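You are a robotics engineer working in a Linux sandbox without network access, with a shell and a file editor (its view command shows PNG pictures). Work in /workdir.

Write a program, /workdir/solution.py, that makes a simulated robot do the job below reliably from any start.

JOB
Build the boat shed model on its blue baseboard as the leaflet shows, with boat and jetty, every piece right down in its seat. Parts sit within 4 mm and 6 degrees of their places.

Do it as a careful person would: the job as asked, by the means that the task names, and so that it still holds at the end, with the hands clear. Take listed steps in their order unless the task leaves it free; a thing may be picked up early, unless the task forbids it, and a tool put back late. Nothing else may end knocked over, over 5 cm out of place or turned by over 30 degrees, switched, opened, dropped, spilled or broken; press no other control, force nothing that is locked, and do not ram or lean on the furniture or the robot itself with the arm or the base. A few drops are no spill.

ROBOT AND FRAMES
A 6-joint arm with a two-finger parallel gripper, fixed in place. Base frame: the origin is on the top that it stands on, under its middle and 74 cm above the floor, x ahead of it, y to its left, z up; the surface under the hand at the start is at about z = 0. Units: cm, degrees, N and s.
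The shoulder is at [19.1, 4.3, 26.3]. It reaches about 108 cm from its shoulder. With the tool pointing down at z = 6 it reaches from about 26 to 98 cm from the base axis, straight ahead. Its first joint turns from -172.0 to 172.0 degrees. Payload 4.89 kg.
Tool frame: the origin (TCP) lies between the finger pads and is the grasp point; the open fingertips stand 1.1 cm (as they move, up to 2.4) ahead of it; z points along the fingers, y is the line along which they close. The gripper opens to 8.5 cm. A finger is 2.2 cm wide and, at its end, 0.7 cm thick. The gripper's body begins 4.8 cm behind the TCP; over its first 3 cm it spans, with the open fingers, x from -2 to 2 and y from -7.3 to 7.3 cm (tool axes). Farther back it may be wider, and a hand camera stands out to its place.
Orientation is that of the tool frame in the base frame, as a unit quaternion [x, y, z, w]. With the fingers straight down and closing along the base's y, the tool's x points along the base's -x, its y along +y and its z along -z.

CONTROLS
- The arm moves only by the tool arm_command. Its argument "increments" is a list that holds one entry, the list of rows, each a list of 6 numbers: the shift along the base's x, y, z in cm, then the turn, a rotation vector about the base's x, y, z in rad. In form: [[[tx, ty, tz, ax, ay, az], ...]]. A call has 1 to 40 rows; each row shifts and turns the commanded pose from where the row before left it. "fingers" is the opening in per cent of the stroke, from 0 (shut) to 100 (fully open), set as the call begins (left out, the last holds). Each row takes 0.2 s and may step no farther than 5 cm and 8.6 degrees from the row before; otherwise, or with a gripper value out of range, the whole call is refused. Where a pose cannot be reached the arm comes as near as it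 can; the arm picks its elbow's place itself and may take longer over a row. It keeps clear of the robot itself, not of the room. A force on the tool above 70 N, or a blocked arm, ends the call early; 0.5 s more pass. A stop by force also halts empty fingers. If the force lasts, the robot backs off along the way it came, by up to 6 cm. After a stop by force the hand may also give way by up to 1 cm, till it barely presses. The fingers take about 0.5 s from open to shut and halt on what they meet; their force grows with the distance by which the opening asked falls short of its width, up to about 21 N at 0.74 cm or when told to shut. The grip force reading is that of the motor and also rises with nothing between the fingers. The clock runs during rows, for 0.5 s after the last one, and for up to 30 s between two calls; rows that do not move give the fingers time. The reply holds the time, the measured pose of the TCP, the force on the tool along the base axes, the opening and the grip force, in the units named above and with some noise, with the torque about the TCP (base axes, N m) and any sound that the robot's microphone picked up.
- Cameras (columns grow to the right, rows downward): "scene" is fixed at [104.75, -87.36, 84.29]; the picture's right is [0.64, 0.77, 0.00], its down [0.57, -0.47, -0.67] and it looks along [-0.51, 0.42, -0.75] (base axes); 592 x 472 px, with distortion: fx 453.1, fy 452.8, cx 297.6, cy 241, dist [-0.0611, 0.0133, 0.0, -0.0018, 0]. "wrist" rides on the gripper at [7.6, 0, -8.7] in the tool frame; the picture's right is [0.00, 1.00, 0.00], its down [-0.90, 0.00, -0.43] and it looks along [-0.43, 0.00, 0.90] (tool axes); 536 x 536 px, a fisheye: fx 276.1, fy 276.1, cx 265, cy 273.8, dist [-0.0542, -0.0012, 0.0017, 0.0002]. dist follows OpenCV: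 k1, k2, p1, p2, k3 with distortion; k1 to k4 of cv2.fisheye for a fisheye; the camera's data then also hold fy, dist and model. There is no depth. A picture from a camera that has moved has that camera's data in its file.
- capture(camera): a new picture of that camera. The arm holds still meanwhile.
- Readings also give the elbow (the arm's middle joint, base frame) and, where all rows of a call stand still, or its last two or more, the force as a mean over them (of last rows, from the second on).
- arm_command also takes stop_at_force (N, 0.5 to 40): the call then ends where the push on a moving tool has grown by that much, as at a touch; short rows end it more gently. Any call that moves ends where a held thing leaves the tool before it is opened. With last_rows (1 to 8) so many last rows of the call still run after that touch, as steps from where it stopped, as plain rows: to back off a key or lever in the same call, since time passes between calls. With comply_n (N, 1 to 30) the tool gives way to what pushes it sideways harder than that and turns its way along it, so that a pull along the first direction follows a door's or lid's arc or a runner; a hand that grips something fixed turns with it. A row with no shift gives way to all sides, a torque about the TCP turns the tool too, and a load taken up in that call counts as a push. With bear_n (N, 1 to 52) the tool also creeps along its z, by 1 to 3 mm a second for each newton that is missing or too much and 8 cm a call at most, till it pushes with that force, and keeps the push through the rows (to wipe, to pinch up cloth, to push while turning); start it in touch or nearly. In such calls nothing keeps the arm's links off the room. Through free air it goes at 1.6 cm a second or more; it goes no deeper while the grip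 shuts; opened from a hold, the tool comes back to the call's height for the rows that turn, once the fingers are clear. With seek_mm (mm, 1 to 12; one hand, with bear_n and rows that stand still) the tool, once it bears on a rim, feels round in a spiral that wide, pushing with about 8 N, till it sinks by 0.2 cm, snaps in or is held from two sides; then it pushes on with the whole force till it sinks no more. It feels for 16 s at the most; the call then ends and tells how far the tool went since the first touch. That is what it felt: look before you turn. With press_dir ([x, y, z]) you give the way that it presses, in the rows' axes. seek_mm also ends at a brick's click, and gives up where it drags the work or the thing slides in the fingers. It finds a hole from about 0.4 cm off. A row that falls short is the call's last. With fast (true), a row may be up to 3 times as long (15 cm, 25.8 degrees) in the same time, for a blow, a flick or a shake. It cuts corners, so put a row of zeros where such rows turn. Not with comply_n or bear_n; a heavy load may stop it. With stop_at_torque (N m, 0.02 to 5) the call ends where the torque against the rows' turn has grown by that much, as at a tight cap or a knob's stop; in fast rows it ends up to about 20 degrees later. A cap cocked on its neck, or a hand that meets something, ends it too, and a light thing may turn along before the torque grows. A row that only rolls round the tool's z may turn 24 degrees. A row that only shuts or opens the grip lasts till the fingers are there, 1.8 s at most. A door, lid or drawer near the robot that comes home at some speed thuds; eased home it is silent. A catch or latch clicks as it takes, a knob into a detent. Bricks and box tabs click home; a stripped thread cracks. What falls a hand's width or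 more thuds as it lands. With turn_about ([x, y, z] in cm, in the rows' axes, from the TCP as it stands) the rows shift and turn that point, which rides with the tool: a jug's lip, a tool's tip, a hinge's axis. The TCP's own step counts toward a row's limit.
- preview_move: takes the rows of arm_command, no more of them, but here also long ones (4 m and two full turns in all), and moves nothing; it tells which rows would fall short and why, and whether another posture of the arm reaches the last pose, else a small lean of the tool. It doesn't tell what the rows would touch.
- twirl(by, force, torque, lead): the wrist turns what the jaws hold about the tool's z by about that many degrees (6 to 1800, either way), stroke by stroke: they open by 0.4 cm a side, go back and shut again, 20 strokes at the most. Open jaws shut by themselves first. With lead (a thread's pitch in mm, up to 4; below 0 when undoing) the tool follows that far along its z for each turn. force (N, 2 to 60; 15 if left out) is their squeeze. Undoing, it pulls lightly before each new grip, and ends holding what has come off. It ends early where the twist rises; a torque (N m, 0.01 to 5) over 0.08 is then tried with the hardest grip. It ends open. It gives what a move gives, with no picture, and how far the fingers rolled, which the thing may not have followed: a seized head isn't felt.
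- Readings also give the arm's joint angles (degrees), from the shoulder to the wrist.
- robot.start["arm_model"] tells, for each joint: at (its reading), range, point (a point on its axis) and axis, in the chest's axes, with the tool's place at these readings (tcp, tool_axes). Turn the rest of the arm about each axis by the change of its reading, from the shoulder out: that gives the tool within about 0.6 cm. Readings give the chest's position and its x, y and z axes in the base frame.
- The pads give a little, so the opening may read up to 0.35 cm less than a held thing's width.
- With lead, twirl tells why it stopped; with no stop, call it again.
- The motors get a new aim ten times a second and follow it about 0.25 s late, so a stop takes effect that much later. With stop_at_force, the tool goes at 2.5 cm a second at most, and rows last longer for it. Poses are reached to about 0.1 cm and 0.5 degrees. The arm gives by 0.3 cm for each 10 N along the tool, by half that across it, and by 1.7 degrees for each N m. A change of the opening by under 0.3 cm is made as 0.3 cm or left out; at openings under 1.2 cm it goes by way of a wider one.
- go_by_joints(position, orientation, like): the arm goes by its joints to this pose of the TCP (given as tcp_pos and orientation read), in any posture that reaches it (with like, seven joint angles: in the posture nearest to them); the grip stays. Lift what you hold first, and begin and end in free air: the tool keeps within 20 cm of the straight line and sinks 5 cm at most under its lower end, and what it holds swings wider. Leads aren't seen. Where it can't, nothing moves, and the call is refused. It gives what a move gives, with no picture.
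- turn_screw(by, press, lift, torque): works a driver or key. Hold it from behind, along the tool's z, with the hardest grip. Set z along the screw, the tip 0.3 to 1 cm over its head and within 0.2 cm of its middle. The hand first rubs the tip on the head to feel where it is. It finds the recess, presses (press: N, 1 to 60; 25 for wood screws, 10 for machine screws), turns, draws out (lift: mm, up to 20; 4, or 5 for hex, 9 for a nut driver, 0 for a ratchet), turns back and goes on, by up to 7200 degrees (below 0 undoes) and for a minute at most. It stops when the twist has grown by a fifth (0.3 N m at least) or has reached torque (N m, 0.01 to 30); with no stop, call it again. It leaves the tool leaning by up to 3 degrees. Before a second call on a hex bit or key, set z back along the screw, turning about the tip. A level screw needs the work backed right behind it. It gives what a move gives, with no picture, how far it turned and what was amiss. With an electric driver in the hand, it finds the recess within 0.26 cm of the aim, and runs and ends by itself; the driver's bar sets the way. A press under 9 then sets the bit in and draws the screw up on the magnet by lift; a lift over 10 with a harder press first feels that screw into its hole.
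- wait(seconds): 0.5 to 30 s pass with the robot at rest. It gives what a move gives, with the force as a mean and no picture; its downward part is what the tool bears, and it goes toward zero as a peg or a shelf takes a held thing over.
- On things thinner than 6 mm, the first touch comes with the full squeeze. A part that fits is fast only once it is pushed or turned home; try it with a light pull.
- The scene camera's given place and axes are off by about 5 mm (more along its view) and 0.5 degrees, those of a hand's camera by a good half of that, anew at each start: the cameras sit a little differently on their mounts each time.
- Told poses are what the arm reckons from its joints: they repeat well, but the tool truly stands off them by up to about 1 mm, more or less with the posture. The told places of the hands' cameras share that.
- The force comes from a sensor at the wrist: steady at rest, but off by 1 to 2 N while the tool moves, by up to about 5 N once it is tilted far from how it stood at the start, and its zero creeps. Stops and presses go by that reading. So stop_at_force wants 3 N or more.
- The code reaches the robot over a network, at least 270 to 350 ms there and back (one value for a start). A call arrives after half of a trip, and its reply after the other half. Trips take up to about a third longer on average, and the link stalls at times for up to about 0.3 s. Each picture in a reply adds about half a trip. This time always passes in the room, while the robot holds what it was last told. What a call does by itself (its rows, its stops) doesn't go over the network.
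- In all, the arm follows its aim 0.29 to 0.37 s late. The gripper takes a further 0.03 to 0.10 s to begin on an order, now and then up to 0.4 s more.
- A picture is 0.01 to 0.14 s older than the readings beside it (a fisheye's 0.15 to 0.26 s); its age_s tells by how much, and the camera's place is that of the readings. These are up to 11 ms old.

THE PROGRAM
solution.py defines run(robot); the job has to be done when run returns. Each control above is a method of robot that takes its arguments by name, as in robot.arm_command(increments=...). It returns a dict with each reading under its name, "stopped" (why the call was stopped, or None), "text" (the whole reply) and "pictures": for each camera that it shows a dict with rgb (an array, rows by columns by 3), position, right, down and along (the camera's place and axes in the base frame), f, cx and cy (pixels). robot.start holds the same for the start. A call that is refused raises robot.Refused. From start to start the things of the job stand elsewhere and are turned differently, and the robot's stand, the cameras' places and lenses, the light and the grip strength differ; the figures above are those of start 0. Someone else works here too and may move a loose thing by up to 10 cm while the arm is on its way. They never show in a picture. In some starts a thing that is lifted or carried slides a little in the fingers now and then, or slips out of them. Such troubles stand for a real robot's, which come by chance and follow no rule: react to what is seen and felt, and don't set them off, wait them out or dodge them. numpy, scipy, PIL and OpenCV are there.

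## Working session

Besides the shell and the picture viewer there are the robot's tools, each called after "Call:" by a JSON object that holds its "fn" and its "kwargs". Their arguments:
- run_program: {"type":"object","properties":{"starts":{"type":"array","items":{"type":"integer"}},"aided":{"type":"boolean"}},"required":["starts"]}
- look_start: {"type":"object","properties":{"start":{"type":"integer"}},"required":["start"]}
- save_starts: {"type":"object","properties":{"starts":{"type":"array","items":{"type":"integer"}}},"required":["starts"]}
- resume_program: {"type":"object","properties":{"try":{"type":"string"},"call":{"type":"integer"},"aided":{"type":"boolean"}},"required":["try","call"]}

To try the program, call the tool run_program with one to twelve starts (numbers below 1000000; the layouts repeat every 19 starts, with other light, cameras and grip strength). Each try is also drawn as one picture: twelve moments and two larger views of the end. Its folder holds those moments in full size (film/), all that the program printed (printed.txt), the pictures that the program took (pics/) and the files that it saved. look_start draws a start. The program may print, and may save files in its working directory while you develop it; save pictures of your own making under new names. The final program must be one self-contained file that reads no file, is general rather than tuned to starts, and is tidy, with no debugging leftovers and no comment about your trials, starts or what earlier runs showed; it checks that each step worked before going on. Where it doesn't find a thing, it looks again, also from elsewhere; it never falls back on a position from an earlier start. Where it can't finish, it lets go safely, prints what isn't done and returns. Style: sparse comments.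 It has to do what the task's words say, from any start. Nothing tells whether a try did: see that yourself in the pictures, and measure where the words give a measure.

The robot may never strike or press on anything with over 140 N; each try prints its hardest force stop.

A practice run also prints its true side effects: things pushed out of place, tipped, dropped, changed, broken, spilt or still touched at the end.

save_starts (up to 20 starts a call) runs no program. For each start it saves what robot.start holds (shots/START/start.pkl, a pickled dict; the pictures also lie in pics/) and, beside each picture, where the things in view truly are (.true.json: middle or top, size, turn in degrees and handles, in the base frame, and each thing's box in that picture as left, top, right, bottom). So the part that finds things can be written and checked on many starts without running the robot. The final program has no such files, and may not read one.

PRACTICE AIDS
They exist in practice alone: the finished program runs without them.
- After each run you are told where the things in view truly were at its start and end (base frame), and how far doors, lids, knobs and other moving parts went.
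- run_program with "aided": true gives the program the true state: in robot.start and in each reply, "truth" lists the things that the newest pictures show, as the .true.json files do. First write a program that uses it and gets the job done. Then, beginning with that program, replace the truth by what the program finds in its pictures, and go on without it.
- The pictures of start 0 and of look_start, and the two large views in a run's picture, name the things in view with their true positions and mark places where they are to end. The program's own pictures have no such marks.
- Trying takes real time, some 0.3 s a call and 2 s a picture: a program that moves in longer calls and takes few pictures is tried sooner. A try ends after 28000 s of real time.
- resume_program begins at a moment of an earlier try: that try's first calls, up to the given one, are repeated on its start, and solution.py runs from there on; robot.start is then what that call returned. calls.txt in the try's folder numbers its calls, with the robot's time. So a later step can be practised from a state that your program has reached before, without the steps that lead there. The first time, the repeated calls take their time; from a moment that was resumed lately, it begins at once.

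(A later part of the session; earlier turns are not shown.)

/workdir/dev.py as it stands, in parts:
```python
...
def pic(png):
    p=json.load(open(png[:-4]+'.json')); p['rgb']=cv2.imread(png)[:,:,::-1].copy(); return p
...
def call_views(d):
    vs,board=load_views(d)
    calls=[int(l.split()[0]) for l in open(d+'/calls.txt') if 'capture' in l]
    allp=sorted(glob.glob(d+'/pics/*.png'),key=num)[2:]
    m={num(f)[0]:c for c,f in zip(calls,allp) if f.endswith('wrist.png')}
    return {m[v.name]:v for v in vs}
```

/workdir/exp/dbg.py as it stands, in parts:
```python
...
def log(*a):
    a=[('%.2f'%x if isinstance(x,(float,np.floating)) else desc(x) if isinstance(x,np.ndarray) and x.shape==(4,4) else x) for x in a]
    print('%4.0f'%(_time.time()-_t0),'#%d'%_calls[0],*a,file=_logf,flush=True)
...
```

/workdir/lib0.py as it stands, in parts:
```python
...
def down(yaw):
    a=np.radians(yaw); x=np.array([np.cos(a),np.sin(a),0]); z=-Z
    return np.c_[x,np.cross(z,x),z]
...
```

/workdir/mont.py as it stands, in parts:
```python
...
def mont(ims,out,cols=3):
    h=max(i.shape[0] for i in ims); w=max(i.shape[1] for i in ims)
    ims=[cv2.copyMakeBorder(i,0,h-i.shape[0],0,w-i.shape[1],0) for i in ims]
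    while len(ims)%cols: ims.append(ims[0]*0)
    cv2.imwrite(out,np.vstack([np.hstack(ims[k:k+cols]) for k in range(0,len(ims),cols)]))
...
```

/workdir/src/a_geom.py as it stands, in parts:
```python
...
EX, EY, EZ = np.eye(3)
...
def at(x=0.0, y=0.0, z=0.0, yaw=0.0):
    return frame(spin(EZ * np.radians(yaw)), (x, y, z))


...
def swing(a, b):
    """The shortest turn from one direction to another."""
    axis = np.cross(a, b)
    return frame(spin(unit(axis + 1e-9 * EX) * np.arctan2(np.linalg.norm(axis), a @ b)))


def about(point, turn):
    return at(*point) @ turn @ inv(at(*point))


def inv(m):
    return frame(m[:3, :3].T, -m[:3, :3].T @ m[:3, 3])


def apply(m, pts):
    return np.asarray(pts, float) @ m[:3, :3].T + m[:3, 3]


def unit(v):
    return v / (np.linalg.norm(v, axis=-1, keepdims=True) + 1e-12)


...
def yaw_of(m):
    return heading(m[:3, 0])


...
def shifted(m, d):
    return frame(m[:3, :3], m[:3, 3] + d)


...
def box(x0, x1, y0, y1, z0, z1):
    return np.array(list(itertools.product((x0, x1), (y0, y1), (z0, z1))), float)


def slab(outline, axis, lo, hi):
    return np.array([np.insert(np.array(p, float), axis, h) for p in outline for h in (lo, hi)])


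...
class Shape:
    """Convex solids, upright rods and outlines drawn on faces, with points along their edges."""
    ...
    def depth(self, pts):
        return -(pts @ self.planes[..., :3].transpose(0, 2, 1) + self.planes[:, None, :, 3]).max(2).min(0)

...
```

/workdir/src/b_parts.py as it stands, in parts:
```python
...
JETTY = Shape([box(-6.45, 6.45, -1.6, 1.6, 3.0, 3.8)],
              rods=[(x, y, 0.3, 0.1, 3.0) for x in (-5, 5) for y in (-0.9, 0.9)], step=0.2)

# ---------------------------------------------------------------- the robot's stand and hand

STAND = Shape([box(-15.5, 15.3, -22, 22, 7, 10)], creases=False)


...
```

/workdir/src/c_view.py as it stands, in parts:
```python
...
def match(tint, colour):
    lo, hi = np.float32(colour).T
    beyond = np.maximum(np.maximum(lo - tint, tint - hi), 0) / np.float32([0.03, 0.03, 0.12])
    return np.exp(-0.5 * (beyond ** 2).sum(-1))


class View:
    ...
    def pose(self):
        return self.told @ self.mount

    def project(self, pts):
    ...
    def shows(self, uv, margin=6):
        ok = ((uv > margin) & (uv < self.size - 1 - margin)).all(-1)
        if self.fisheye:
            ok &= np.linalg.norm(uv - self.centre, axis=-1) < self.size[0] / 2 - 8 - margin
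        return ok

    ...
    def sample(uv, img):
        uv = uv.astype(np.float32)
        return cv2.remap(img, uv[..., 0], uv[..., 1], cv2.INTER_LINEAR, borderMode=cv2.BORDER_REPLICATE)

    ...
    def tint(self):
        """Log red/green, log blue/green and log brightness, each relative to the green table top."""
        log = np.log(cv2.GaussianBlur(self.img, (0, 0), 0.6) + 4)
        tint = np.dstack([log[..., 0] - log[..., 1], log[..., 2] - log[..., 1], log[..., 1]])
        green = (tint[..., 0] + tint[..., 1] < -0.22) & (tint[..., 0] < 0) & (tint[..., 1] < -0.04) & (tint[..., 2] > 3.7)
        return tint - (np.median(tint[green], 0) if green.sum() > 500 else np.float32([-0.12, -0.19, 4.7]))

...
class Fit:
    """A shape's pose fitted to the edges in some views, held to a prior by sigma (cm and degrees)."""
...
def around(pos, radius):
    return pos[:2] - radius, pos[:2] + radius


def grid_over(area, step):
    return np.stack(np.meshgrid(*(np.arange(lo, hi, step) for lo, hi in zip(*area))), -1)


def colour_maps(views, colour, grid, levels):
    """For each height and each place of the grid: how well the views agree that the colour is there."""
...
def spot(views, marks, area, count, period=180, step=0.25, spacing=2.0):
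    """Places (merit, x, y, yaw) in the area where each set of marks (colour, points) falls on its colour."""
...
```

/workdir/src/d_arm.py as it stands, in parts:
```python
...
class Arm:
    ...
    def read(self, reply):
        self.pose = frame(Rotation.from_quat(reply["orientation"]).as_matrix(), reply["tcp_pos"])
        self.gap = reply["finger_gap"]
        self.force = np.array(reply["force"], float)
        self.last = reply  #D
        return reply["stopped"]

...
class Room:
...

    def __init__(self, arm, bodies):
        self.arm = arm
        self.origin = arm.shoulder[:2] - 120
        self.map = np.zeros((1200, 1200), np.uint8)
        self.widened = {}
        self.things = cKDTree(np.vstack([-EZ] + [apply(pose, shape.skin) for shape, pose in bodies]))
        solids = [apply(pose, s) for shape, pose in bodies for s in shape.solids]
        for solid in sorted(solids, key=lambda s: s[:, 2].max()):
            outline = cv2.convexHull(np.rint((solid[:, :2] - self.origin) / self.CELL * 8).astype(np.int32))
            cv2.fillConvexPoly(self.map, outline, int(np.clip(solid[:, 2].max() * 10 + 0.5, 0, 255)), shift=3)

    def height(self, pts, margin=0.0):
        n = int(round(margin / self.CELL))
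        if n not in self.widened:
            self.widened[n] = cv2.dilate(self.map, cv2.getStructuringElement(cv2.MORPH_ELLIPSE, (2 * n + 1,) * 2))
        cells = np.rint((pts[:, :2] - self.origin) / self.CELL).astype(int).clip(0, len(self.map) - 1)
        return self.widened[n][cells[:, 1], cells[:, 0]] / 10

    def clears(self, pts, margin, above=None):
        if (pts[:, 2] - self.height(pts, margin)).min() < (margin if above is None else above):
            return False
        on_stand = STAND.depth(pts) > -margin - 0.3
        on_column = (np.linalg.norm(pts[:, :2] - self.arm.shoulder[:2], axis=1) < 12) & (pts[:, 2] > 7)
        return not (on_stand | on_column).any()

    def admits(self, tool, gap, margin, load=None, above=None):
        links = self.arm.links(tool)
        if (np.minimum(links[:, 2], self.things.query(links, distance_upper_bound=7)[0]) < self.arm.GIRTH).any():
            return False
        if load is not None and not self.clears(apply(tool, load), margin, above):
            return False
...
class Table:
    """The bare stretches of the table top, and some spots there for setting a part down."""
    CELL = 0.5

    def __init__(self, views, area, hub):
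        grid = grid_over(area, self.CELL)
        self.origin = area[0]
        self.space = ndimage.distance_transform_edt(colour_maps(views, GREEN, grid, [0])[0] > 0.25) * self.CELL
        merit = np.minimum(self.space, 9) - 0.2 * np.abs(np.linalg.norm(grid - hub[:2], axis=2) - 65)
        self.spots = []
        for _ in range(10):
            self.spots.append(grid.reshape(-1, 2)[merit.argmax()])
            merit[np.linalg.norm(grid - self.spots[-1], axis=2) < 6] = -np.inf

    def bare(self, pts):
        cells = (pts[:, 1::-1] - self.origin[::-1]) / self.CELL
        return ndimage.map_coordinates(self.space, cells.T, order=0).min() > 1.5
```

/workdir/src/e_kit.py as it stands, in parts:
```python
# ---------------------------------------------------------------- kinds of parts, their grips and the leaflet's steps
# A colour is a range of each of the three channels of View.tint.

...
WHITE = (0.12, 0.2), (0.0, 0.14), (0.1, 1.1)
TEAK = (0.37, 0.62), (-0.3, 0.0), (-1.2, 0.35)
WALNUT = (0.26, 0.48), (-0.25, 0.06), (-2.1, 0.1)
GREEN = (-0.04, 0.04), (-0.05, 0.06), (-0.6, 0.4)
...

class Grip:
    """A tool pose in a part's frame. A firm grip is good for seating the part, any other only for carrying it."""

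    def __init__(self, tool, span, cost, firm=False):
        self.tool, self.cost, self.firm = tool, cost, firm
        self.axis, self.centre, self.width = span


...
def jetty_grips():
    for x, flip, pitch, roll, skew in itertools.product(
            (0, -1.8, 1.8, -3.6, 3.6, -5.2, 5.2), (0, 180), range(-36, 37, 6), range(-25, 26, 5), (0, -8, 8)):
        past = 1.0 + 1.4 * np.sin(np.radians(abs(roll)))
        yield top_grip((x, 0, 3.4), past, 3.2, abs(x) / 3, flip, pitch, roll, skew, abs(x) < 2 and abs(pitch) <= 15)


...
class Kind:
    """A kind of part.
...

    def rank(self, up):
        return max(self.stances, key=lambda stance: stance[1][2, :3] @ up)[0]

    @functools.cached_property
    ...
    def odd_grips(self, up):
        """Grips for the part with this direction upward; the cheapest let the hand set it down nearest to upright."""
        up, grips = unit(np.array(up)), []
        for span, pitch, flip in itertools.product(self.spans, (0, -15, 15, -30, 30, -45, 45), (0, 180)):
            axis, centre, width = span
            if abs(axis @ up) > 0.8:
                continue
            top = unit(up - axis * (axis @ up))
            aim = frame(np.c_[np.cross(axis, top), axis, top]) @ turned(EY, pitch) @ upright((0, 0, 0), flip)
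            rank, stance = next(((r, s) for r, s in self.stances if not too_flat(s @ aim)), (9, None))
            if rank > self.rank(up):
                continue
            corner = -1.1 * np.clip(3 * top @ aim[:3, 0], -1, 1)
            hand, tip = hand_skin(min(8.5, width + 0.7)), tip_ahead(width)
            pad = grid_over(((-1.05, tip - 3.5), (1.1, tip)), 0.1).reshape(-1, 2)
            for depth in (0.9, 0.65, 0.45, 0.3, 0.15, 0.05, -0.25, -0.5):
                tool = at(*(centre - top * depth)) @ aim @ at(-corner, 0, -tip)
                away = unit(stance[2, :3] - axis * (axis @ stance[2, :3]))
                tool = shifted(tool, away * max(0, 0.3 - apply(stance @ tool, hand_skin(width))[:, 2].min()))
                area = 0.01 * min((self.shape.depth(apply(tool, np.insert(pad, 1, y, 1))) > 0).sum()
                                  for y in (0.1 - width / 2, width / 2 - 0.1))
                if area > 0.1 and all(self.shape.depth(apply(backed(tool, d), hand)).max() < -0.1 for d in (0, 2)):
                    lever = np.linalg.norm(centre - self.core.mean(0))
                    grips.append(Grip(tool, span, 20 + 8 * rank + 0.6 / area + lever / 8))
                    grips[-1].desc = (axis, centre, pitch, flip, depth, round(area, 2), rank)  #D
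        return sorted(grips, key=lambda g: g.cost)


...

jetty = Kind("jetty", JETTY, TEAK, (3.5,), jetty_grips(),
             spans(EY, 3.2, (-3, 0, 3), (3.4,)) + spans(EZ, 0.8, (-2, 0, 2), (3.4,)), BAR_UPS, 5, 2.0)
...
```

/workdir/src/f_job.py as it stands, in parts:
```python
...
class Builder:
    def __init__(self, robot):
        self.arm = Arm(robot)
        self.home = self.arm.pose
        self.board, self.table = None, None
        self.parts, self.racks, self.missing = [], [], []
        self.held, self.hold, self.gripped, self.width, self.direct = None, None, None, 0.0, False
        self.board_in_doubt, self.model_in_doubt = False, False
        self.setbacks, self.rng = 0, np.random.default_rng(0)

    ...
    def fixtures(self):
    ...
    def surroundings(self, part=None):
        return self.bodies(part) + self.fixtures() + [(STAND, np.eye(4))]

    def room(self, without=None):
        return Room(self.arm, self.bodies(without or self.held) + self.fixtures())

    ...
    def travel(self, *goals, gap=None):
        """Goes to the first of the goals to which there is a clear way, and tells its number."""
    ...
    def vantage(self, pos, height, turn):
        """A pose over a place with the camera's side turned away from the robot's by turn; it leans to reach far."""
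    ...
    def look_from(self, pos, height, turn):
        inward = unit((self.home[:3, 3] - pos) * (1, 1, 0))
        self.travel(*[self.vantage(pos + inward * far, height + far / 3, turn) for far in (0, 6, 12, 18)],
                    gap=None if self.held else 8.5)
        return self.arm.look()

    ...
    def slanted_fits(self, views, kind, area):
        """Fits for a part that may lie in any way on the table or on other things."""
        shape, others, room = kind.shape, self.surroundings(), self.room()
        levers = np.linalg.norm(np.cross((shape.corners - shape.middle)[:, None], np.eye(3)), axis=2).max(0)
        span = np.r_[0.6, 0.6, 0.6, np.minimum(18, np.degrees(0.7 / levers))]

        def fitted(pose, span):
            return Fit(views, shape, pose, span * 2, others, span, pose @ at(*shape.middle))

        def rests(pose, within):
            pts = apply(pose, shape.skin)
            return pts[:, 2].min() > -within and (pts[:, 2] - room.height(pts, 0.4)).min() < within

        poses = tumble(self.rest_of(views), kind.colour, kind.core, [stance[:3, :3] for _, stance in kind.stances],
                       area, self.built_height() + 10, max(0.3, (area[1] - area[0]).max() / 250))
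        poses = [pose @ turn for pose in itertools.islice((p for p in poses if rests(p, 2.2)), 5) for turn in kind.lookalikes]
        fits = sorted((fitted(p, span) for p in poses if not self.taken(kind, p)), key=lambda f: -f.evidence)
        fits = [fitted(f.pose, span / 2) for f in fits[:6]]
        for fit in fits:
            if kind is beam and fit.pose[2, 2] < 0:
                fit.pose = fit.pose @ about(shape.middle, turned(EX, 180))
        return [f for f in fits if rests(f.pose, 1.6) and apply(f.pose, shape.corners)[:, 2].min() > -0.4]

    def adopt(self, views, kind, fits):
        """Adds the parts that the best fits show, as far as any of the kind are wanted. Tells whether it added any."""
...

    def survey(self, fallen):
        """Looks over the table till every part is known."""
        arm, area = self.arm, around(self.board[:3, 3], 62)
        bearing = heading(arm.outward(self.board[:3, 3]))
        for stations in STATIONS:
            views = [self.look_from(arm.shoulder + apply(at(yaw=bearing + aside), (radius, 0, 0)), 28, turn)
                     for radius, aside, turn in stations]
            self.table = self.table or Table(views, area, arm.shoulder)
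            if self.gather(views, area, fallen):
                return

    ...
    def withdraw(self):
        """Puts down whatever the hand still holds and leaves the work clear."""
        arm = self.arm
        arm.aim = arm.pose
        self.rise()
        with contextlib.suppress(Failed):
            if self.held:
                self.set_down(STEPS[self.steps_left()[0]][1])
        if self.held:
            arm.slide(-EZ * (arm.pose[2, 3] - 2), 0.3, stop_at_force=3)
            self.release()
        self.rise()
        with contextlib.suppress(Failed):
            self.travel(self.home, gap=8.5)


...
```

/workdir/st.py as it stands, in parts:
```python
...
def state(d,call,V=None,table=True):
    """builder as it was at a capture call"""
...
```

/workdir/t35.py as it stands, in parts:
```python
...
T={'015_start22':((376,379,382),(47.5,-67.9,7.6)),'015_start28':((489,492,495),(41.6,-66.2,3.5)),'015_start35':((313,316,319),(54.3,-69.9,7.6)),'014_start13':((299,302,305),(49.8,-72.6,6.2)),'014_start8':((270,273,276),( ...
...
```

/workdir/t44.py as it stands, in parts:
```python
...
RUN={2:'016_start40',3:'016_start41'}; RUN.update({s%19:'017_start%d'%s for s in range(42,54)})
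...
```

View /workdir/tmp/a.png

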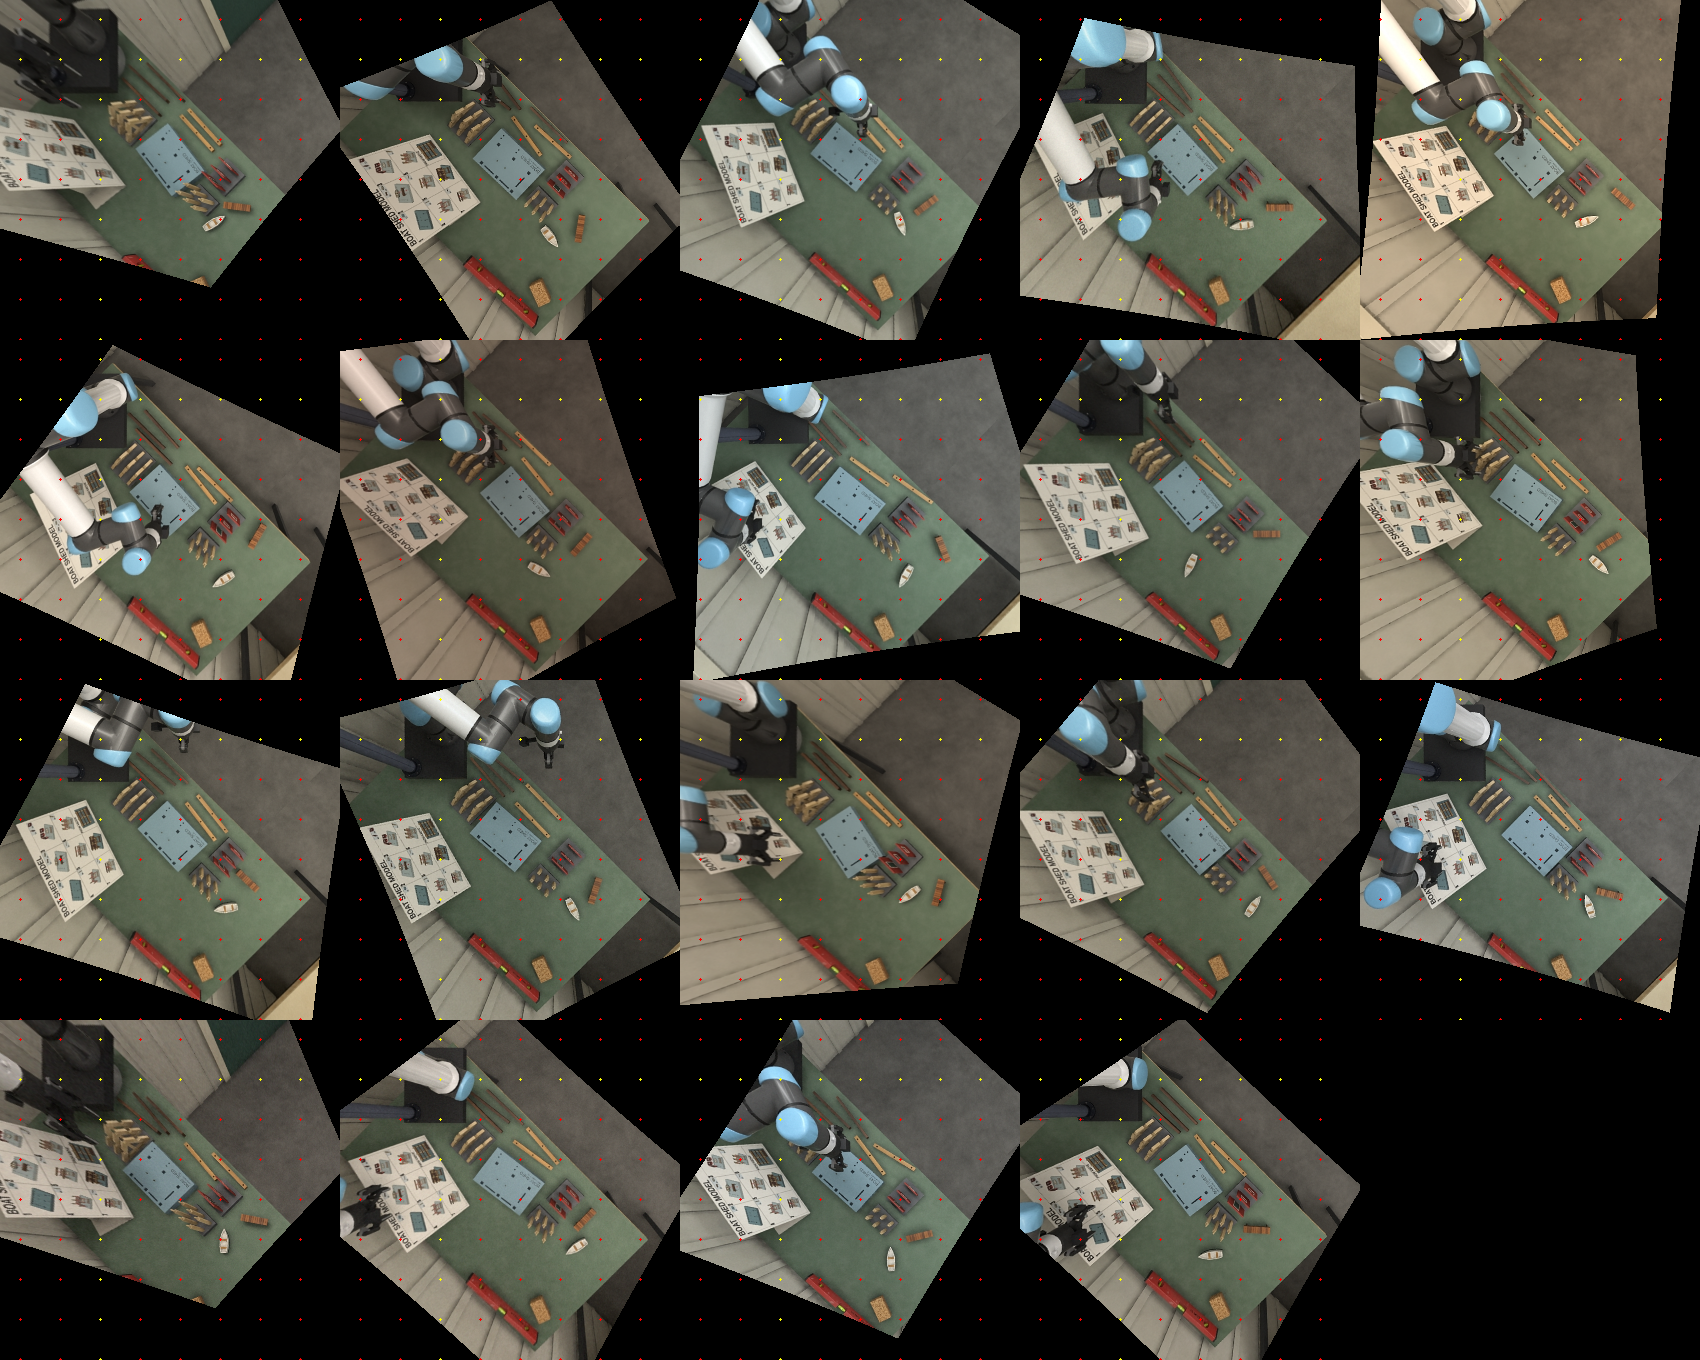

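```bash
cd /workdir && python3 - <<'E'
import re
def sub(f,a,b,n=1):
    s=open(f).read(); assert s.count(a)>=1,(f,a); assert n!=1 or s.count(a)==1,(f,a,s.count(a)); open(f,'w').write(s.replace(a,b))
sub('src/b_parts.py','''# ---------------------------------------------------------------- the robot's stand and hand

STAND = Shape([box(-15.5, 15.3, -22, 22, 7, 10)], creases=False)
''','''# ---------------------------------------------------------------- the furniture and the hand

STAND = Shape([box(-15.5, 15.3, -22, 22, 7, 10)], creases=False)
PARTITION = Shape([box(0, 50, -200, 200, 0, 200)], creases=False)
LEAFLET = Shape([slab([(0, 0), (0, 0.3), (15, 26.3), (15, 0)], 1, -21, 21)], creases=False,
                loops=[[(0, -21, 0.3), (0, 21, 0.3), (15, 21, 26.3), (15, -21, 26.3)]], step=0.5)
''')
sub('src/c_view.py','''    lo, hi = np.float32(colour).T
    beyond = np.maximum(np.maximum(lo - tint, tint - hi), 0) / np.float32([0.03, 0.03, 0.12])
    return np.exp(-0.5 * (beyond ** 2).sum(-1))
''','''    misses = [((np.maximum(np.maximum(lo - tint, tint - hi), 0) / np.float32([0.03, 0.03, 0.12])) ** 2).sum(-1)
              for lo, hi in np.float32(colour).reshape(-1, 3, 2).swapaxes(1, 2)]
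    return np.exp(-0.5 * np.min(misses, 0))
''')
sub('src/e_kit.py',"# A colour is a range of each of the three channels of View.tint.","# A colour is a range of each of the three channels of View.tint; colours can be added up.")
sub('src/e_kit.py',"WALNUT =","BARE_TEAK = (0.31, 0.38), (-0.08, 0.07), (-0.8, 0.1)\nWALNUT =")
sub('src/e_kit.py','Kind("jetty", JETTY, TEAK,','Kind("jetty", JETTY, TEAK + BARE_TEAK,')
sub('src/e_kit.py','''range(-36, 37, 6), range(-25, 26, 5), (0, -8, 8)):
        past = 1.0 + 1.4 * np.sin(np.radians(abs(roll)))''','''range(-36, 37, 6), range(-45, 46, 5), (0, -8, 8)):
        past = 1.0 + min(0.6, 1.4 * np.sin(np.radians(abs(roll))))''')
sub('src/d_arm.py','''    def __init__(self, arm, bodies):
        self.arm = arm
''','''    def __init__(self, arm, bodies, furniture):
        self.arm = arm
        self.furniture = [(shape, inv(pose)) for shape, pose in furniture]
''')
sub('src/d_arm.py','''    def clears(self, pts, margin, above=None):
        if (pts[:, 2] - self.height(pts, margin)).min() < (margin if above is None else above):
            return False
        on_stand = STAND.depth(pts) > -margin - 0.3
        on_column = (np.linalg.norm(pts[:, :2] - self.arm.shoulder[:2], axis=1) < 12) & (pts[:, 2] > 7)
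        return not (on_stand | on_column).any()

    def admits(self, tool, gap, margin, load=None, above=None):
        links = self.arm.links(tool)
        if (np.minimum(links[:, 2], self.things.query(links, distance_upper_bound=7)[0]) < self.arm.GIRTH).any():
            return False
''','''    def off_furniture(self, pts):
        return -np.max([shape.depth(apply(back, pts)) for shape, back in self.furniture], 0)

    def clears(self, pts, margin, above=None):
        if (pts[:, 2] - self.height(pts, margin)).min() < (margin if above is None else above):
            return False
        on_column = (np.linalg.norm(pts[:, :2] - self.arm.shoulder[:2], axis=1) < 12) & (pts[:, 2] > 7)
        return not on_column.any() and self.off_furniture(pts).min() > margin + 0.3

    def admits(self, tool, gap, margin, load=None, above=None):
        links = self.arm.links(tool)
        spaces = links[:, 2], self.things.query(links, distance_upper_bound=7)[0], self.off_furniture(links) - 1 - margin
        if (np.min(spaces, 0) < self.arm.GIRTH).any():
            return False
''')
sub('src/d_arm.py','''    """The bare stretches of the table top, and some spots there for setting a part down."""
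    CELL = 0.5

    def __init__(self, views, area, hub):
        grid = grid_over(area, self.CELL)
        self.origin = area[0]
        self.space = ndimage.distance_transform_edt(colour_maps(views, GREEN, grid, [0])[0] > 0.25) * self.CELL
        merit = np.minimum(self.space, 9) - 0.2 * np.abs(np.linalg.norm(grid - hub[:2], axis=2) - 65)
        self.spots = []
        for _ in range(10):
            self.spots.append(grid.reshape(-1, 2)[merit.argmax()])
            merit[np.linalg.norm(grid - self.spots[-1], axis=2) < 6] = -np.inf
''','''    """The bare stretches of the table top, some spots there for setting a part down, and its back edge."""
    CELL = 0.5

    def __init__(self, views, area, hub):
        grid = grid_over(area, self.CELL)
        self.origin = area[0]
        self.space = ndimage.distance_transform_edt(colour_maps(views, GREEN, grid, [0])[0] > 0.25) * self.CELL
        merit = np.minimum(self.space, 9) - 0.2 * np.abs(np.linalg.norm(grid - hub[:2], axis=2) - 65)
        self.spots = []
        for _ in range(18):
            self.spots.append(grid.reshape(-1, 2)[merit.argmax()])
            merit[np.linalg.norm(grid - self.spots[-1], axis=2) < 6] = -np.inf
        patches, middle = ndimage.label(self.space > 1)[0], np.mean(area, 0)
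        top = grid[patches == 1 + np.bincount(patches.ravel())[1:].argmax()] - middle
        extents = np.array([(top @ at(yaw=yaw)[:2, 0]).max() for yaw in range(360)]).reshape(2, 180)
        across = extents.sum(0).argmin()
        self.back = at(*middle, 0, across + 180 * extents[:, across].argmax()) @ at(extents[:, across].max())
''')
sub('src/e_kit.py','''

class Grip:''','''LEAFLET_MARKS = [(PAPER, np.array([(0.58 * z, y, z + 0.3) for z in (1, 8, 15) for y in (-20, -7, 7, 20)])),
                 (GREEN, np.array([(x, y, 0) for x, y in ((-2, -19), (-2, -7), (-2, 7), (-2, 19), (2, -24), (2, 24))]))]


class Grip:''')
sub('src/e_kit.py',"TEAK = (0.37","PAPER = (0.1, 0.24), (-0.05, 0.14), (0.3, 1.3)\nTEAK = (0.37")
sub('src/f_job.py','''        self.parts, self.racks, self.missing = [], [], []
''','''        self.parts, self.racks, self.missing = [], [], []
        self.furniture = [(STAND, np.eye(4))]
''')
sub('src/f_job.py',"self.fixtures() + [(STAND, np.eye(4))]","self.fixtures() + self.furniture")
sub('src/f_job.py',"self.held) + self.fixtures())","self.held) + self.fixtures(), self.furniture)")
E
cat > t53.py <<'E'
from st import *
from t44 import RUN
ims=[]
runs=sorted(glob.glob('runs/022_*'))+['runs/'+RUN[k] for k in (2,3,4,9,10,11,15)]
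for d in runs:
    V=call_views(d); cs=sorted(V); board=V[cs[6]].more[1]; views=[V[c] for c in cs[5:12]]; area=around(board[:3,3],62)
    t=time.time(); T=Table(views,area,np.array([6,0,26.])); t1=time.time()
    S=spot(views,LEAFLET_MARKS,area,3,360,1.0); t2=time.time()
    fits=[Fit(views,LEAFLET,at(x,y,0,yaw),(3,3,.1,.2,.2,5),(),(2,3,0,0,0,4)) for _,x,y,yaw in S]
    print(d,'wall %.1f %.1f'%(yaw_of(T.back),-(T.back[0,3]+T.back[1,3])),'%.1f %.1f'%(t1-t,t2-t1),[np.round(s,1).tolist() for s in S[:1]],['%s %.2f %d %s'%(np.r_[f.pose[:2,3],yaw_of(f.pose)].round(1),f.score,f.count,f.support[:2].round(2)) for f in fits],flush=True)
    s=View(pic(sorted(glob.glob(d+'/pics/*scene.png'),key=num)[0])); im=s.img[:,:,::-1].astype(np.uint8).copy()
    for f in fits[:1]: cv2.polylines(im,[s.project(apply(f.pose,[(0,-21,.3),(0,21,.3),(15,21,26.3),(15,-21,26.3)])).astype(np.int32)],True,(0,0,255),1)
    cv2.polylines(im,[s.project(apply(T.back,[(0,y,0) for y in range(-60,61,10)])).astype(np.int32)],False,(255,0,0),1)
    ims.append(cv2.resize(im,None,fx=.68,fy=.68,interpolation=cv2.INTER_AREA))
mont(ims,'tmp/a.png',5)
E
OMP_NUM_THREADS=1 python3 t53.py
```

```text
runs/022_start57 wall -135.0 87.4 0.3 0.2 [[0.8, -2.1, -46.8, 221.3]] ['[  -1.6  -46.  -141.7] 0.98 230 [0.92 1.  ]', '[ 10.5 -65.9 177.7] 0.12 235 [0.12 0.14]', '[   8.   -43.8 -144.4] 0.36 263 [0.3  0.45]']
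runs/022_start58 wall -135.0 87.9 0.3 0.2 [[0.5, 12.3, -59.2, 214.1]] ['[  15.1  -56.3 -144.7] 0.14 254 [0.11 0.17]', '[  -1.   -42.3 -142. ] 0.68 236 [0.69 0.73]', '[   5.8  -68.8 -170.1] 0.33 245 [0.36 0.36]']
runs/022_start62 wall -135.0 87.4 0.3 0.2 [[0.6, 5.2, -50.1, 207.0]] ['[   6.3  -49.7 -154.1] 0.96 216 [0.79 1.  ]', '[  13.7  -47.9 -156.2] 0.32 267 [0.18 0.41]', '[  18.5  -74.3 -154. ] 0.47 306 [0.43 0.45]']
runs/022_start63 wall -135.0 87.9 0.3 0.2 [[0.7, -2.0, -43.9, 224.8]] ['[  -1.   -43.7 -133.9] 0.95 233 [0.89 1.  ]', '[ 10.6 -64.8 179.2] 0.19 224 [0.21 0.22]', '[   5.3  -37.  -147.1] 0.30 249 [0.25 0.33]']
runs/022_start64 wall -135.0 87.6 0.3 0.2 [[0.7, -0.8, -47.4, 214.1]] ['[  -0.4  -47.4 -143.7] 0.92 217 [0.75 1.  ]', '[   8.4  -69.8 -175.9] 0.32 215 [0.28 0.32]', '[   7.9  -45.5 -146. ] 0.45 254 [0.35 0.55]']
runs/022_start65 wall -135.0 87.4 0.3 0.2 [[0.6, 4.7, -52.6, 207.0]] ['[   4.5  -51.4 -152.1] 1.00 212 [1. 1.]', '[  16.5  -51.9 -152.9] 0.13 252 [0.13 0.12]', '[  15.3  -75.3 -169.5] 0.30 304 [0.19 0.35]']
runs/022_start69 wall -135.0 87.6 0.3 0.2 [[0.7, -2.9, -41.2, 221.3]] ['[  -1.7  -40.7 -137.4] 1.00 231 [1. 1.]', '[   9.9  -54.7 -146.5] 0.19 222 [0.17 0.18]', '[  3.7 -26.8 -90.9] 0.15 301 [0.18 0.1 ]']
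runs/022_start70 wall -135.0 87.9 0.3 0.2 [[0.5, 2.8, -55.7, 207.0]] ['[   2.1  -54.7 -149.5] 0.92 166 [0.67 1.  ]', '[  12.1  -50.4 -148.9] 0.30 223 [0.07 0.4 ]', '[30.1 -7.1 39.4] 0.11 342 [0.15 0.07]']
runs/022_start71 wall -135.0 88.0 0.3 0.2 [[0.7, 2.6, -46.5, 207.0]] ['[   3.7  -45.8 -152.9] 0.96 237 [0.84 1.  ]', '[ 13.2 -73.1 165.7] 0.22 232 [0.18 0.27]', '[ 17.7 -45.7 166.5] 0.26 395 [0.25 0.25]']
runs/022_start73 wall -135.0 87.7 0.3 0.2 [[0.7, 1.5, -45.2, 214.1]] ['[   2.8  -45.5 -146.7] 1.00 259 [0.98 1.  ]', '[  8.8 -68.2 174.2] 0.24 303 [0.24 0.26]', '[  18.2  -68.3 -146.3] 0.40 362 [0.32 0.36]']
runs/022_start74 wall -135.0 87.8 0.3 0.2 [[0.6, 2.8, -49.0, 214.1]] ['[   3.3  -49.1 -145.5] 0.98 211 [0.93 1.  ]', '[  12.4  -46.5 -148.2] 0.38 248 [0.23 0.48]', '[ 11.7 -66.2 171.9] 0.23 246 [0.31 0.28]']
runs/022_start75 wall -135.0 87.6 0.3 0.2 [[0.6, 4.1, -49.7, 221.3]] ['[   3.5  -50.  -139.1] 0.89 215 [0.7  0.97]', '[  17.4  -75.4 -176.6] 0.24 312 [0.15 0.28]', '[  25.9  -65.  -141. ] 0.16 335 [0.07 0.15]']
runs/016_start40 wall -135.0 87.6 0.3 0.2 [[0.6, 5.6, -51.2, 196.3]] ['[   3.6  -51.6 -158.4] 0.97 205 [0.87 1.  ]', '[   9.6  -75.4 -167.1] 0.25 275 [0.27 0.25]', '[  22.7  -67.8 -157.1] 0.38 314 [0.39 0.39]']
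runs/016_start41 wall -135.0 87.5 0.3 0.2 [[0.7, 1.8, -46.3, 207.0]] ['[   1.3  -45.8 -152.3] 0.93 237 [0.7 1. ]', '[  9.1 -67.  172. ] 0.26 234 [0.28 0.29]', '[ -14.6  -29.8 -115.7] 0.33 188 [0.31 0.35]']
runs/017_start42 wall -135.0 87.5 0.3 0.2 [[0.6, 5.3, -50.3, 214.1]] ['[   5.3  -50.4 -145.7] 0.96 215 [0.97 0.95]', '[  16.2  -69.8 -176.6] 0.15 315 [0.17 0.17]', '[  27.2  -64.9 -146.5] 0.24 336 [0.22 0.21]']
runs/017_start47 wall -135.0 87.9 0.3 0.2 [[0.7, -2.2, -47.7, 217.7]] ['[  -1.2  -47.2 -140.8] 0.97 223 [0.9 1. ]', '[   6.6  -45.2 -143.1] 0.43 259 [0.37 0.53]', '[  6.9 -68.4 171.8] 0.24 206 [0.27 0.27]']
runs/017_start48 wall -135.0 87.8 0.3 0.2 [[0.6, 0.1, -49.4, 210.5]] ['[   0.7  -49.6 -152.6] 0.98 209 [0.91 1.  ]', '[  13.8  -46.7 -145.7] 0.16 241 [0.12 0.19]', '[  12.6  -68.4 -178.9] 0.24 267 [0.24 0.26]']
runs/017_start49 wall -133.0 88.4 0.3 0.2 [[0.6, 4.5, -55.9, 207.0]] ['[   4.3  -55.3 -149.9] 0.96 231 [0.83 1.  ]', '[  25.6  -78.9 -151.7] 0.41 252 [0.37 0.41]', '[  15.1  -52.1 -141. ] 0.20 246 [0.2 0.2]']
runs/017_start53 wall -135.0 87.7 0.3 0.2 [[0.7, 7.0, -50.7, 207.0]] ['[   7.1  -50.  -150.9] 1.00 229 [1. 1.]', '[  20.3  -74.2 -151.4] 0.48 317 [0.52 0.41]', '[  -5.6  -47.1 -114. ] 0.29 219 [0.27 0.32]']
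```

View /workdir/tmp/a.png

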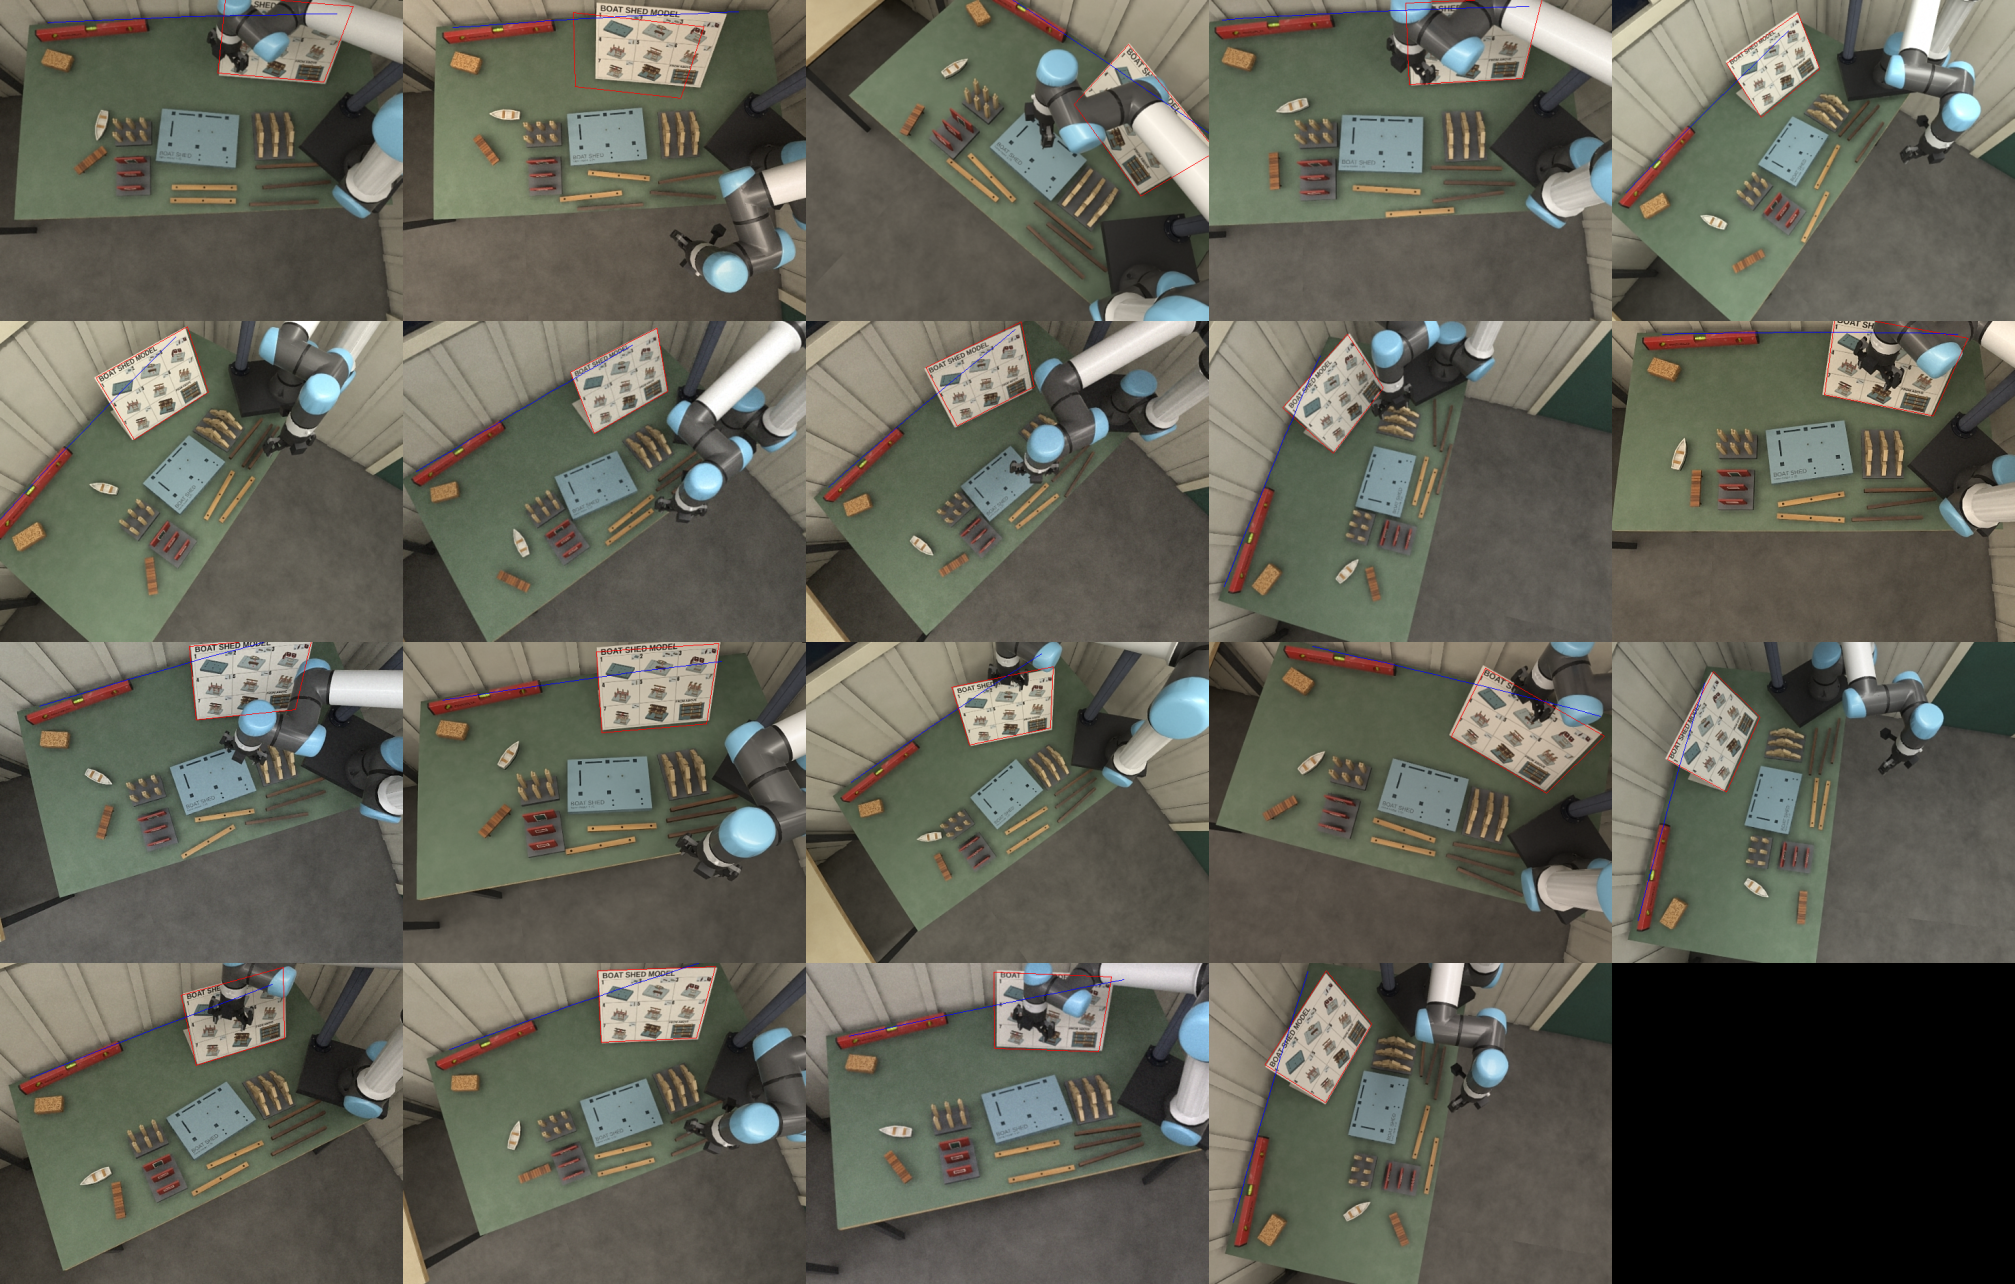

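```bash
cd /workdir && python3 - <<'E'
def sub(f,a,b,n=1):
    s=open(f).read(); assert s.count(a)==1,(f,a,s.count(a)); open(f,'w').write(s.replace(a,b))
sub('src/f_job.py','''            self.table = self.table or Table(views, area, arm.shoulder)
''','''            if not self.table:
                self.table = Table(views, area, arm.shoulder)
                self.furniture.append((PARTITION, self.table.back))
            if not any(shape is LEAFLET for shape, _ in self.furniture):
                self.find_leaflet(views, area)
''')
sub('src/f_job.py','''    def survey(self, fallen):''','''    def find_leaflet(self, views, area):
        fits = [Fit(views, LEAFLET, at(x, y, 0, yaw) @ at(y=aside), (3, 3, 0.1, 0.2, 0.2, 5), span=(2, 3, 0, 0, 0, 4))
                for _, x, y, yaw in spot(views, LEAFLET_MARKS, area, 3, 360, 1.0) for aside in (0, -5, 5)]
        best = max(fits, key=lambda f: f.evidence, default=None)
        if best: log('leaflet', best.pose, best.score, best.count)  #D
        if best and best.score > 0.6:
            self.furniture.append((LEAFLET, best.pose))

    def survey(self, fallen):''')
sub('src/f_job.py','''        inward = unit((self.home[:3, 3] - pos) * (1, 1, 0))''','''        inward = unit(((self.home if self.board is None else self.board)[:3, 3] - pos) * (1, 1, 0))''')
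sub('src/f_job.py','''        def rests(pose, within):
            pts = apply(pose, shape.skin)
            return pts[:, 2].min() > -within and (pts[:, 2] - room.height(pts, 0.4)).min() < within
''','''        def rests(pose, within):
            pts = apply(pose, shape.skin)
            return pts[:, 2].min() > -within and (pts[:, 2] - room.height(pts, 0.4)).min() < within

        def balanced(pose):
            pts = apply(pose, shape.skin)
            feet = np.float32(pts[pts[:, 2] - room.height(pts, 0.6) < 1.6, :2])
            return cv2.pointPolygonTest(cv2.convexHull(feet), apply(pose, shape.middle)[:2], True) > -1

        def settled(pose):
            turn = swing(pose[:3, :3] @ kind.stance(pose[2, :3])[1][2, :3], EZ)
            pose = about(apply(pose, shape.middle), turn) @ pose
            pts = apply(pose, shape.skin)
            return shifted(pose, EZ * (room.height(pts) - pts[:, 2]).max())
''')
sub('src/f_job.py','''        fits = [fitted(f.pose, span / 2) for f in fits[:6]]
''','''        fits = [fitted(pose, span / 2) for f in fits[:6] for pose in (f.pose, settled(f.pose))]
''')
sub('src/f_job.py','''        return [f for f in fits if rests(f.pose, 1.6) and apply(f.pose, shape.corners)[:, 2].min() > -0.4]
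''','''        return [f for f in fits if rests(f.pose, 1.6) and apply(f.pose, shape.corners)[:, 2].min() > -0.4
                and (f.score > 0.72 or balanced(f.pose))]
''')
sub('src/e_kit.py','''    def rank(self, up):
        return max(self.stances, key=lambda stance: stance[1][2, :3] @ up)[0]
''','''    def stance(self, up):
        return max(self.stances, key=lambda stance: stance[1][2, :3] @ up)
''')
sub('src/e_kit.py','if rank > self.rank(up):','if rank > self.stance(up)[0]:')
sub('src/f_job.py','''            self.travel(self.home, gap=8.5)''','''            self.travel(self.home, self.vantage(arm.pose[:3, 3], 40, 0), gap=8.5)''')
E
cat > t53.py <<'E'
from st import *
from t44 import RUN
runs=sorted(glob.glob('runs/022_*'))+['runs/'+RUN[k] for k in (2,3,4,9,10,11,15)]
for d in runs:
    V=call_views(d); cs=sorted(V); board=V[cs[6]].more[1]; views=[V[c] for c in cs[5:12]]; area=around(board[:3,3],62)
    b,_=state(d,cs[11],V,False); b.find_leaflet(views,area); P=b.furniture[-1][1]
    pts=apply(P,LEAFLET_MARKS[0][1]); T=[]
    for v in views:
        uv=v.project(pts)[None]; ok=(v.shows(uv)&(v.sample(uv,v.clear)>.9))[0]; T.append(v.sample(uv,v.tint)[0][ok])
    print('   ',d,np.percentile(np.vstack(T),[15,50,85],axis=0).T.round(2).tolist())
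E
OMP_NUM_THREADS=1 python3 t53.py; cat t35.py
```

```text
leaflet pos [ -1.621 -45.974   0.028] yaw -141.65 tilt [ 0.01 -0.01] 0.98 230
    runs/022_start57 [[0.13, 0.15, 0.16], [0.11, 0.11, 0.14], [0.37, 0.49, 0.59]]
leaflet pos [  7.914 -53.69    0.016] yaw -142.32 tilt [ 0.03 -0.06] 0.97 226
    runs/022_start58 [[0.14, 0.15, 0.16], [0.1, 0.11, 0.12], [0.21, 0.48, 0.59]]
leaflet pos [  6.324 -49.678   0.033] yaw -154.10 tilt [0.01 0.03] 0.96 216
    runs/022_start62 [[0.12, 0.15, 0.16], [0.09, 0.1, 0.13], [0.35, 0.48, 0.57]]
leaflet pos [ -0.964 -43.664   0.01 ] yaw -133.94 tilt [0.   0.01] 0.95 233
    runs/022_start63 [[0.13, 0.15, 0.15], [0.1, 0.11, 0.13], [0.36, 0.51, 0.59]]
leaflet pos [ -0.404 -47.438   0.002] yaw -143.65 tilt [ 0.01 -0.02] 0.92 217
    runs/022_start64 [[0.12, 0.15, 0.16], [0.1, 0.11, 0.13], [0.27, 0.37, 0.53]]
leaflet pos [  4.488 -51.42    0.024] yaw -152.10 tilt [0.   0.02] 1.00 214
    runs/022_start65 [[0.13, 0.15, 0.15], [0.1, 0.11, 0.12], [0.33, 0.47, 0.58]]
leaflet pos [ -1.728 -40.692   0.029] yaw -137.40 tilt [ 0.01 -0.01] 1.00 231
    runs/022_start69 [[0.13, 0.15, 0.16], [0.1, 0.11, 0.13], [0.21, 0.4, 0.52]]
leaflet pos [  2.11  -54.659   0.009] yaw -149.33 tilt [-0.    0.01] 0.93 166
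    runs/022_start70 [[0.15, 0.15, 0.16], [0.1, 0.11, 0.11], [0.37, 0.54, 0.61]]
leaflet pos [  3.717 -45.828   0.028] yaw -152.92 tilt [0.01 0.02] 0.96 237
    runs/022_start71 [[0.12, 0.15, 0.16], [0.1, 0.11, 0.13], [0.34, 0.48, 0.56]]
leaflet pos [  2.838 -45.458   0.047] yaw -146.74 tilt [ 0.03 -0.01] 0.99 259
    runs/022_start73 [[0.12, 0.15, 0.16], [0.1, 0.11, 0.14], [0.3, 0.45, 0.58]]
leaflet pos [  3.258 -49.136   0.028] yaw -145.48 tilt [0.01 0.01] 0.98 211
    runs/022_start74 [[0.13, 0.15, 0.16], [0.1, 0.11, 0.14], [0.35, 0.49, 0.61]]
leaflet pos [  3.511 -49.964  -0.   ] yaw -139.12 tilt [0. 0.] 0.89 215
    runs/022_start75 [[0.13, 0.15, 0.15], [0.1, 0.11, 0.13], [0.35, 0.46, 0.58]]
leaflet pos [  3.584 -51.557   0.019] yaw -158.43 tilt [0.   0.02] 0.97 205
    runs/016_start40 [[0.13, 0.16, 0.16], [0.1, 0.11, 0.12], [0.38, 0.51, 0.62]]
leaflet pos [  1.313 -45.798   0.   ] yaw -152.25 tilt [ 0.   -0.01] 0.93 237
    runs/016_start41 [[0.12, 0.15, 0.15], [0.1, 0.11, 0.14], [0.38, 0.48, 0.57]]
leaflet pos [  5.298 -50.39    0.018] yaw -145.73 tilt [0.   0.01] 0.96 215
    runs/017_start42 [[0.14, 0.15, 0.16], [0.1, 0.11, 0.13], [0.36, 0.52, 0.59]]
leaflet pos [ -1.229 -47.229   0.019] yaw -140.82 tilt [ 0.01 -0.01] 0.97 223
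    runs/017_start47 [[0.12, 0.15, 0.15], [0.1, 0.11, 0.14], [0.32, 0.42, 0.6]]
leaflet pos [  0.7   -49.571   0.023] yaw -152.63 tilt [-0.    0.03] 0.98 209
    runs/017_start48 [[0.12, 0.15, 0.15], [0.09, 0.11, 0.13], [0.36, 0.48, 0.6]]
leaflet pos [  4.259 -55.302   0.023] yaw -149.94 tilt [ 0.01 -0.03] 0.96 231
    runs/017_start49 [[0.14, 0.16, 0.16], [0.1, 0.11, 0.12], [0.23, 0.45, 0.62]]
leaflet pos [  7.054 -50.046   0.025] yaw -150.89 tilt [0.01 0.01] 1.00 229
    runs/017_start53 [[0.12, 0.15, 0.15], [0.09, 0.11, 0.13], [0.24, 0.44, 0.6]]
from t32 import *
import dev
q=lambda *a:0; loud=dev.log
T={'015_start22':((376,379,382),(47.5,-67.9,7.6)),'015_start28':((489,492,495),(41.6,-66.2,3.5)),'015_start35':((313,316,319),(54.3,-69.9,7.6)),'014_start13':((299,302,305),(49.8,-72.6,6.2)),'014_start8':((270,273,276),(43.8,-54.9,6.8))}
for r in sys.argv[1:] or T:
    calls,tr=T[r]; dev.log=q
    b,V,cs=offline('runs/'+r); it=iter(cs[5:]); b.look_from=lambda *a: V[next(it)]; b.survey(False)
    views=[V[c] for c in calls]; b.board=views[0].more[1]
    keep=[]
    for p in b.parts:
        if p.kind in (beam,roof_truss,roof_purlin): keep.append(p)
        elif p.kind is post:
            f=Fit(views,POST,p.pose,(.1,.1,.05,.2,.2,2),b.surroundings(p))
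            if f.score>.55: keep.append(p)
    b.parts=keep
    n=5+5-len(b.loose(post))
    for k in range(n):
        p=Part(STEPS[k][0],None); p.step,p.seat=k,STEPS[k][1]; b.parts.append(p)
    print(r,'seated',n,'truth',tr); dev.log=loud; t=time.time()
    area=around(np.array(tr)+(3,3,0),22)
    f1=b.upright_fits(views,post,area); t1=time.time(); f2=b.slanted_fits(views,post,area)
    for f in f2: print('   fit',apply(f.pose,POST.middle),'tilt %.0f'%tilt_of(f.pose),'%.2f'%f.score,f.count,f.evidence)
    b.adopt(views,post,f1+f2); new=b.parts[-1:]
    print('  times %.1f %.1f'%(t1-t,time.time()-t1),[(p.middle,tilt_of(p.pose)) for p in new])
```

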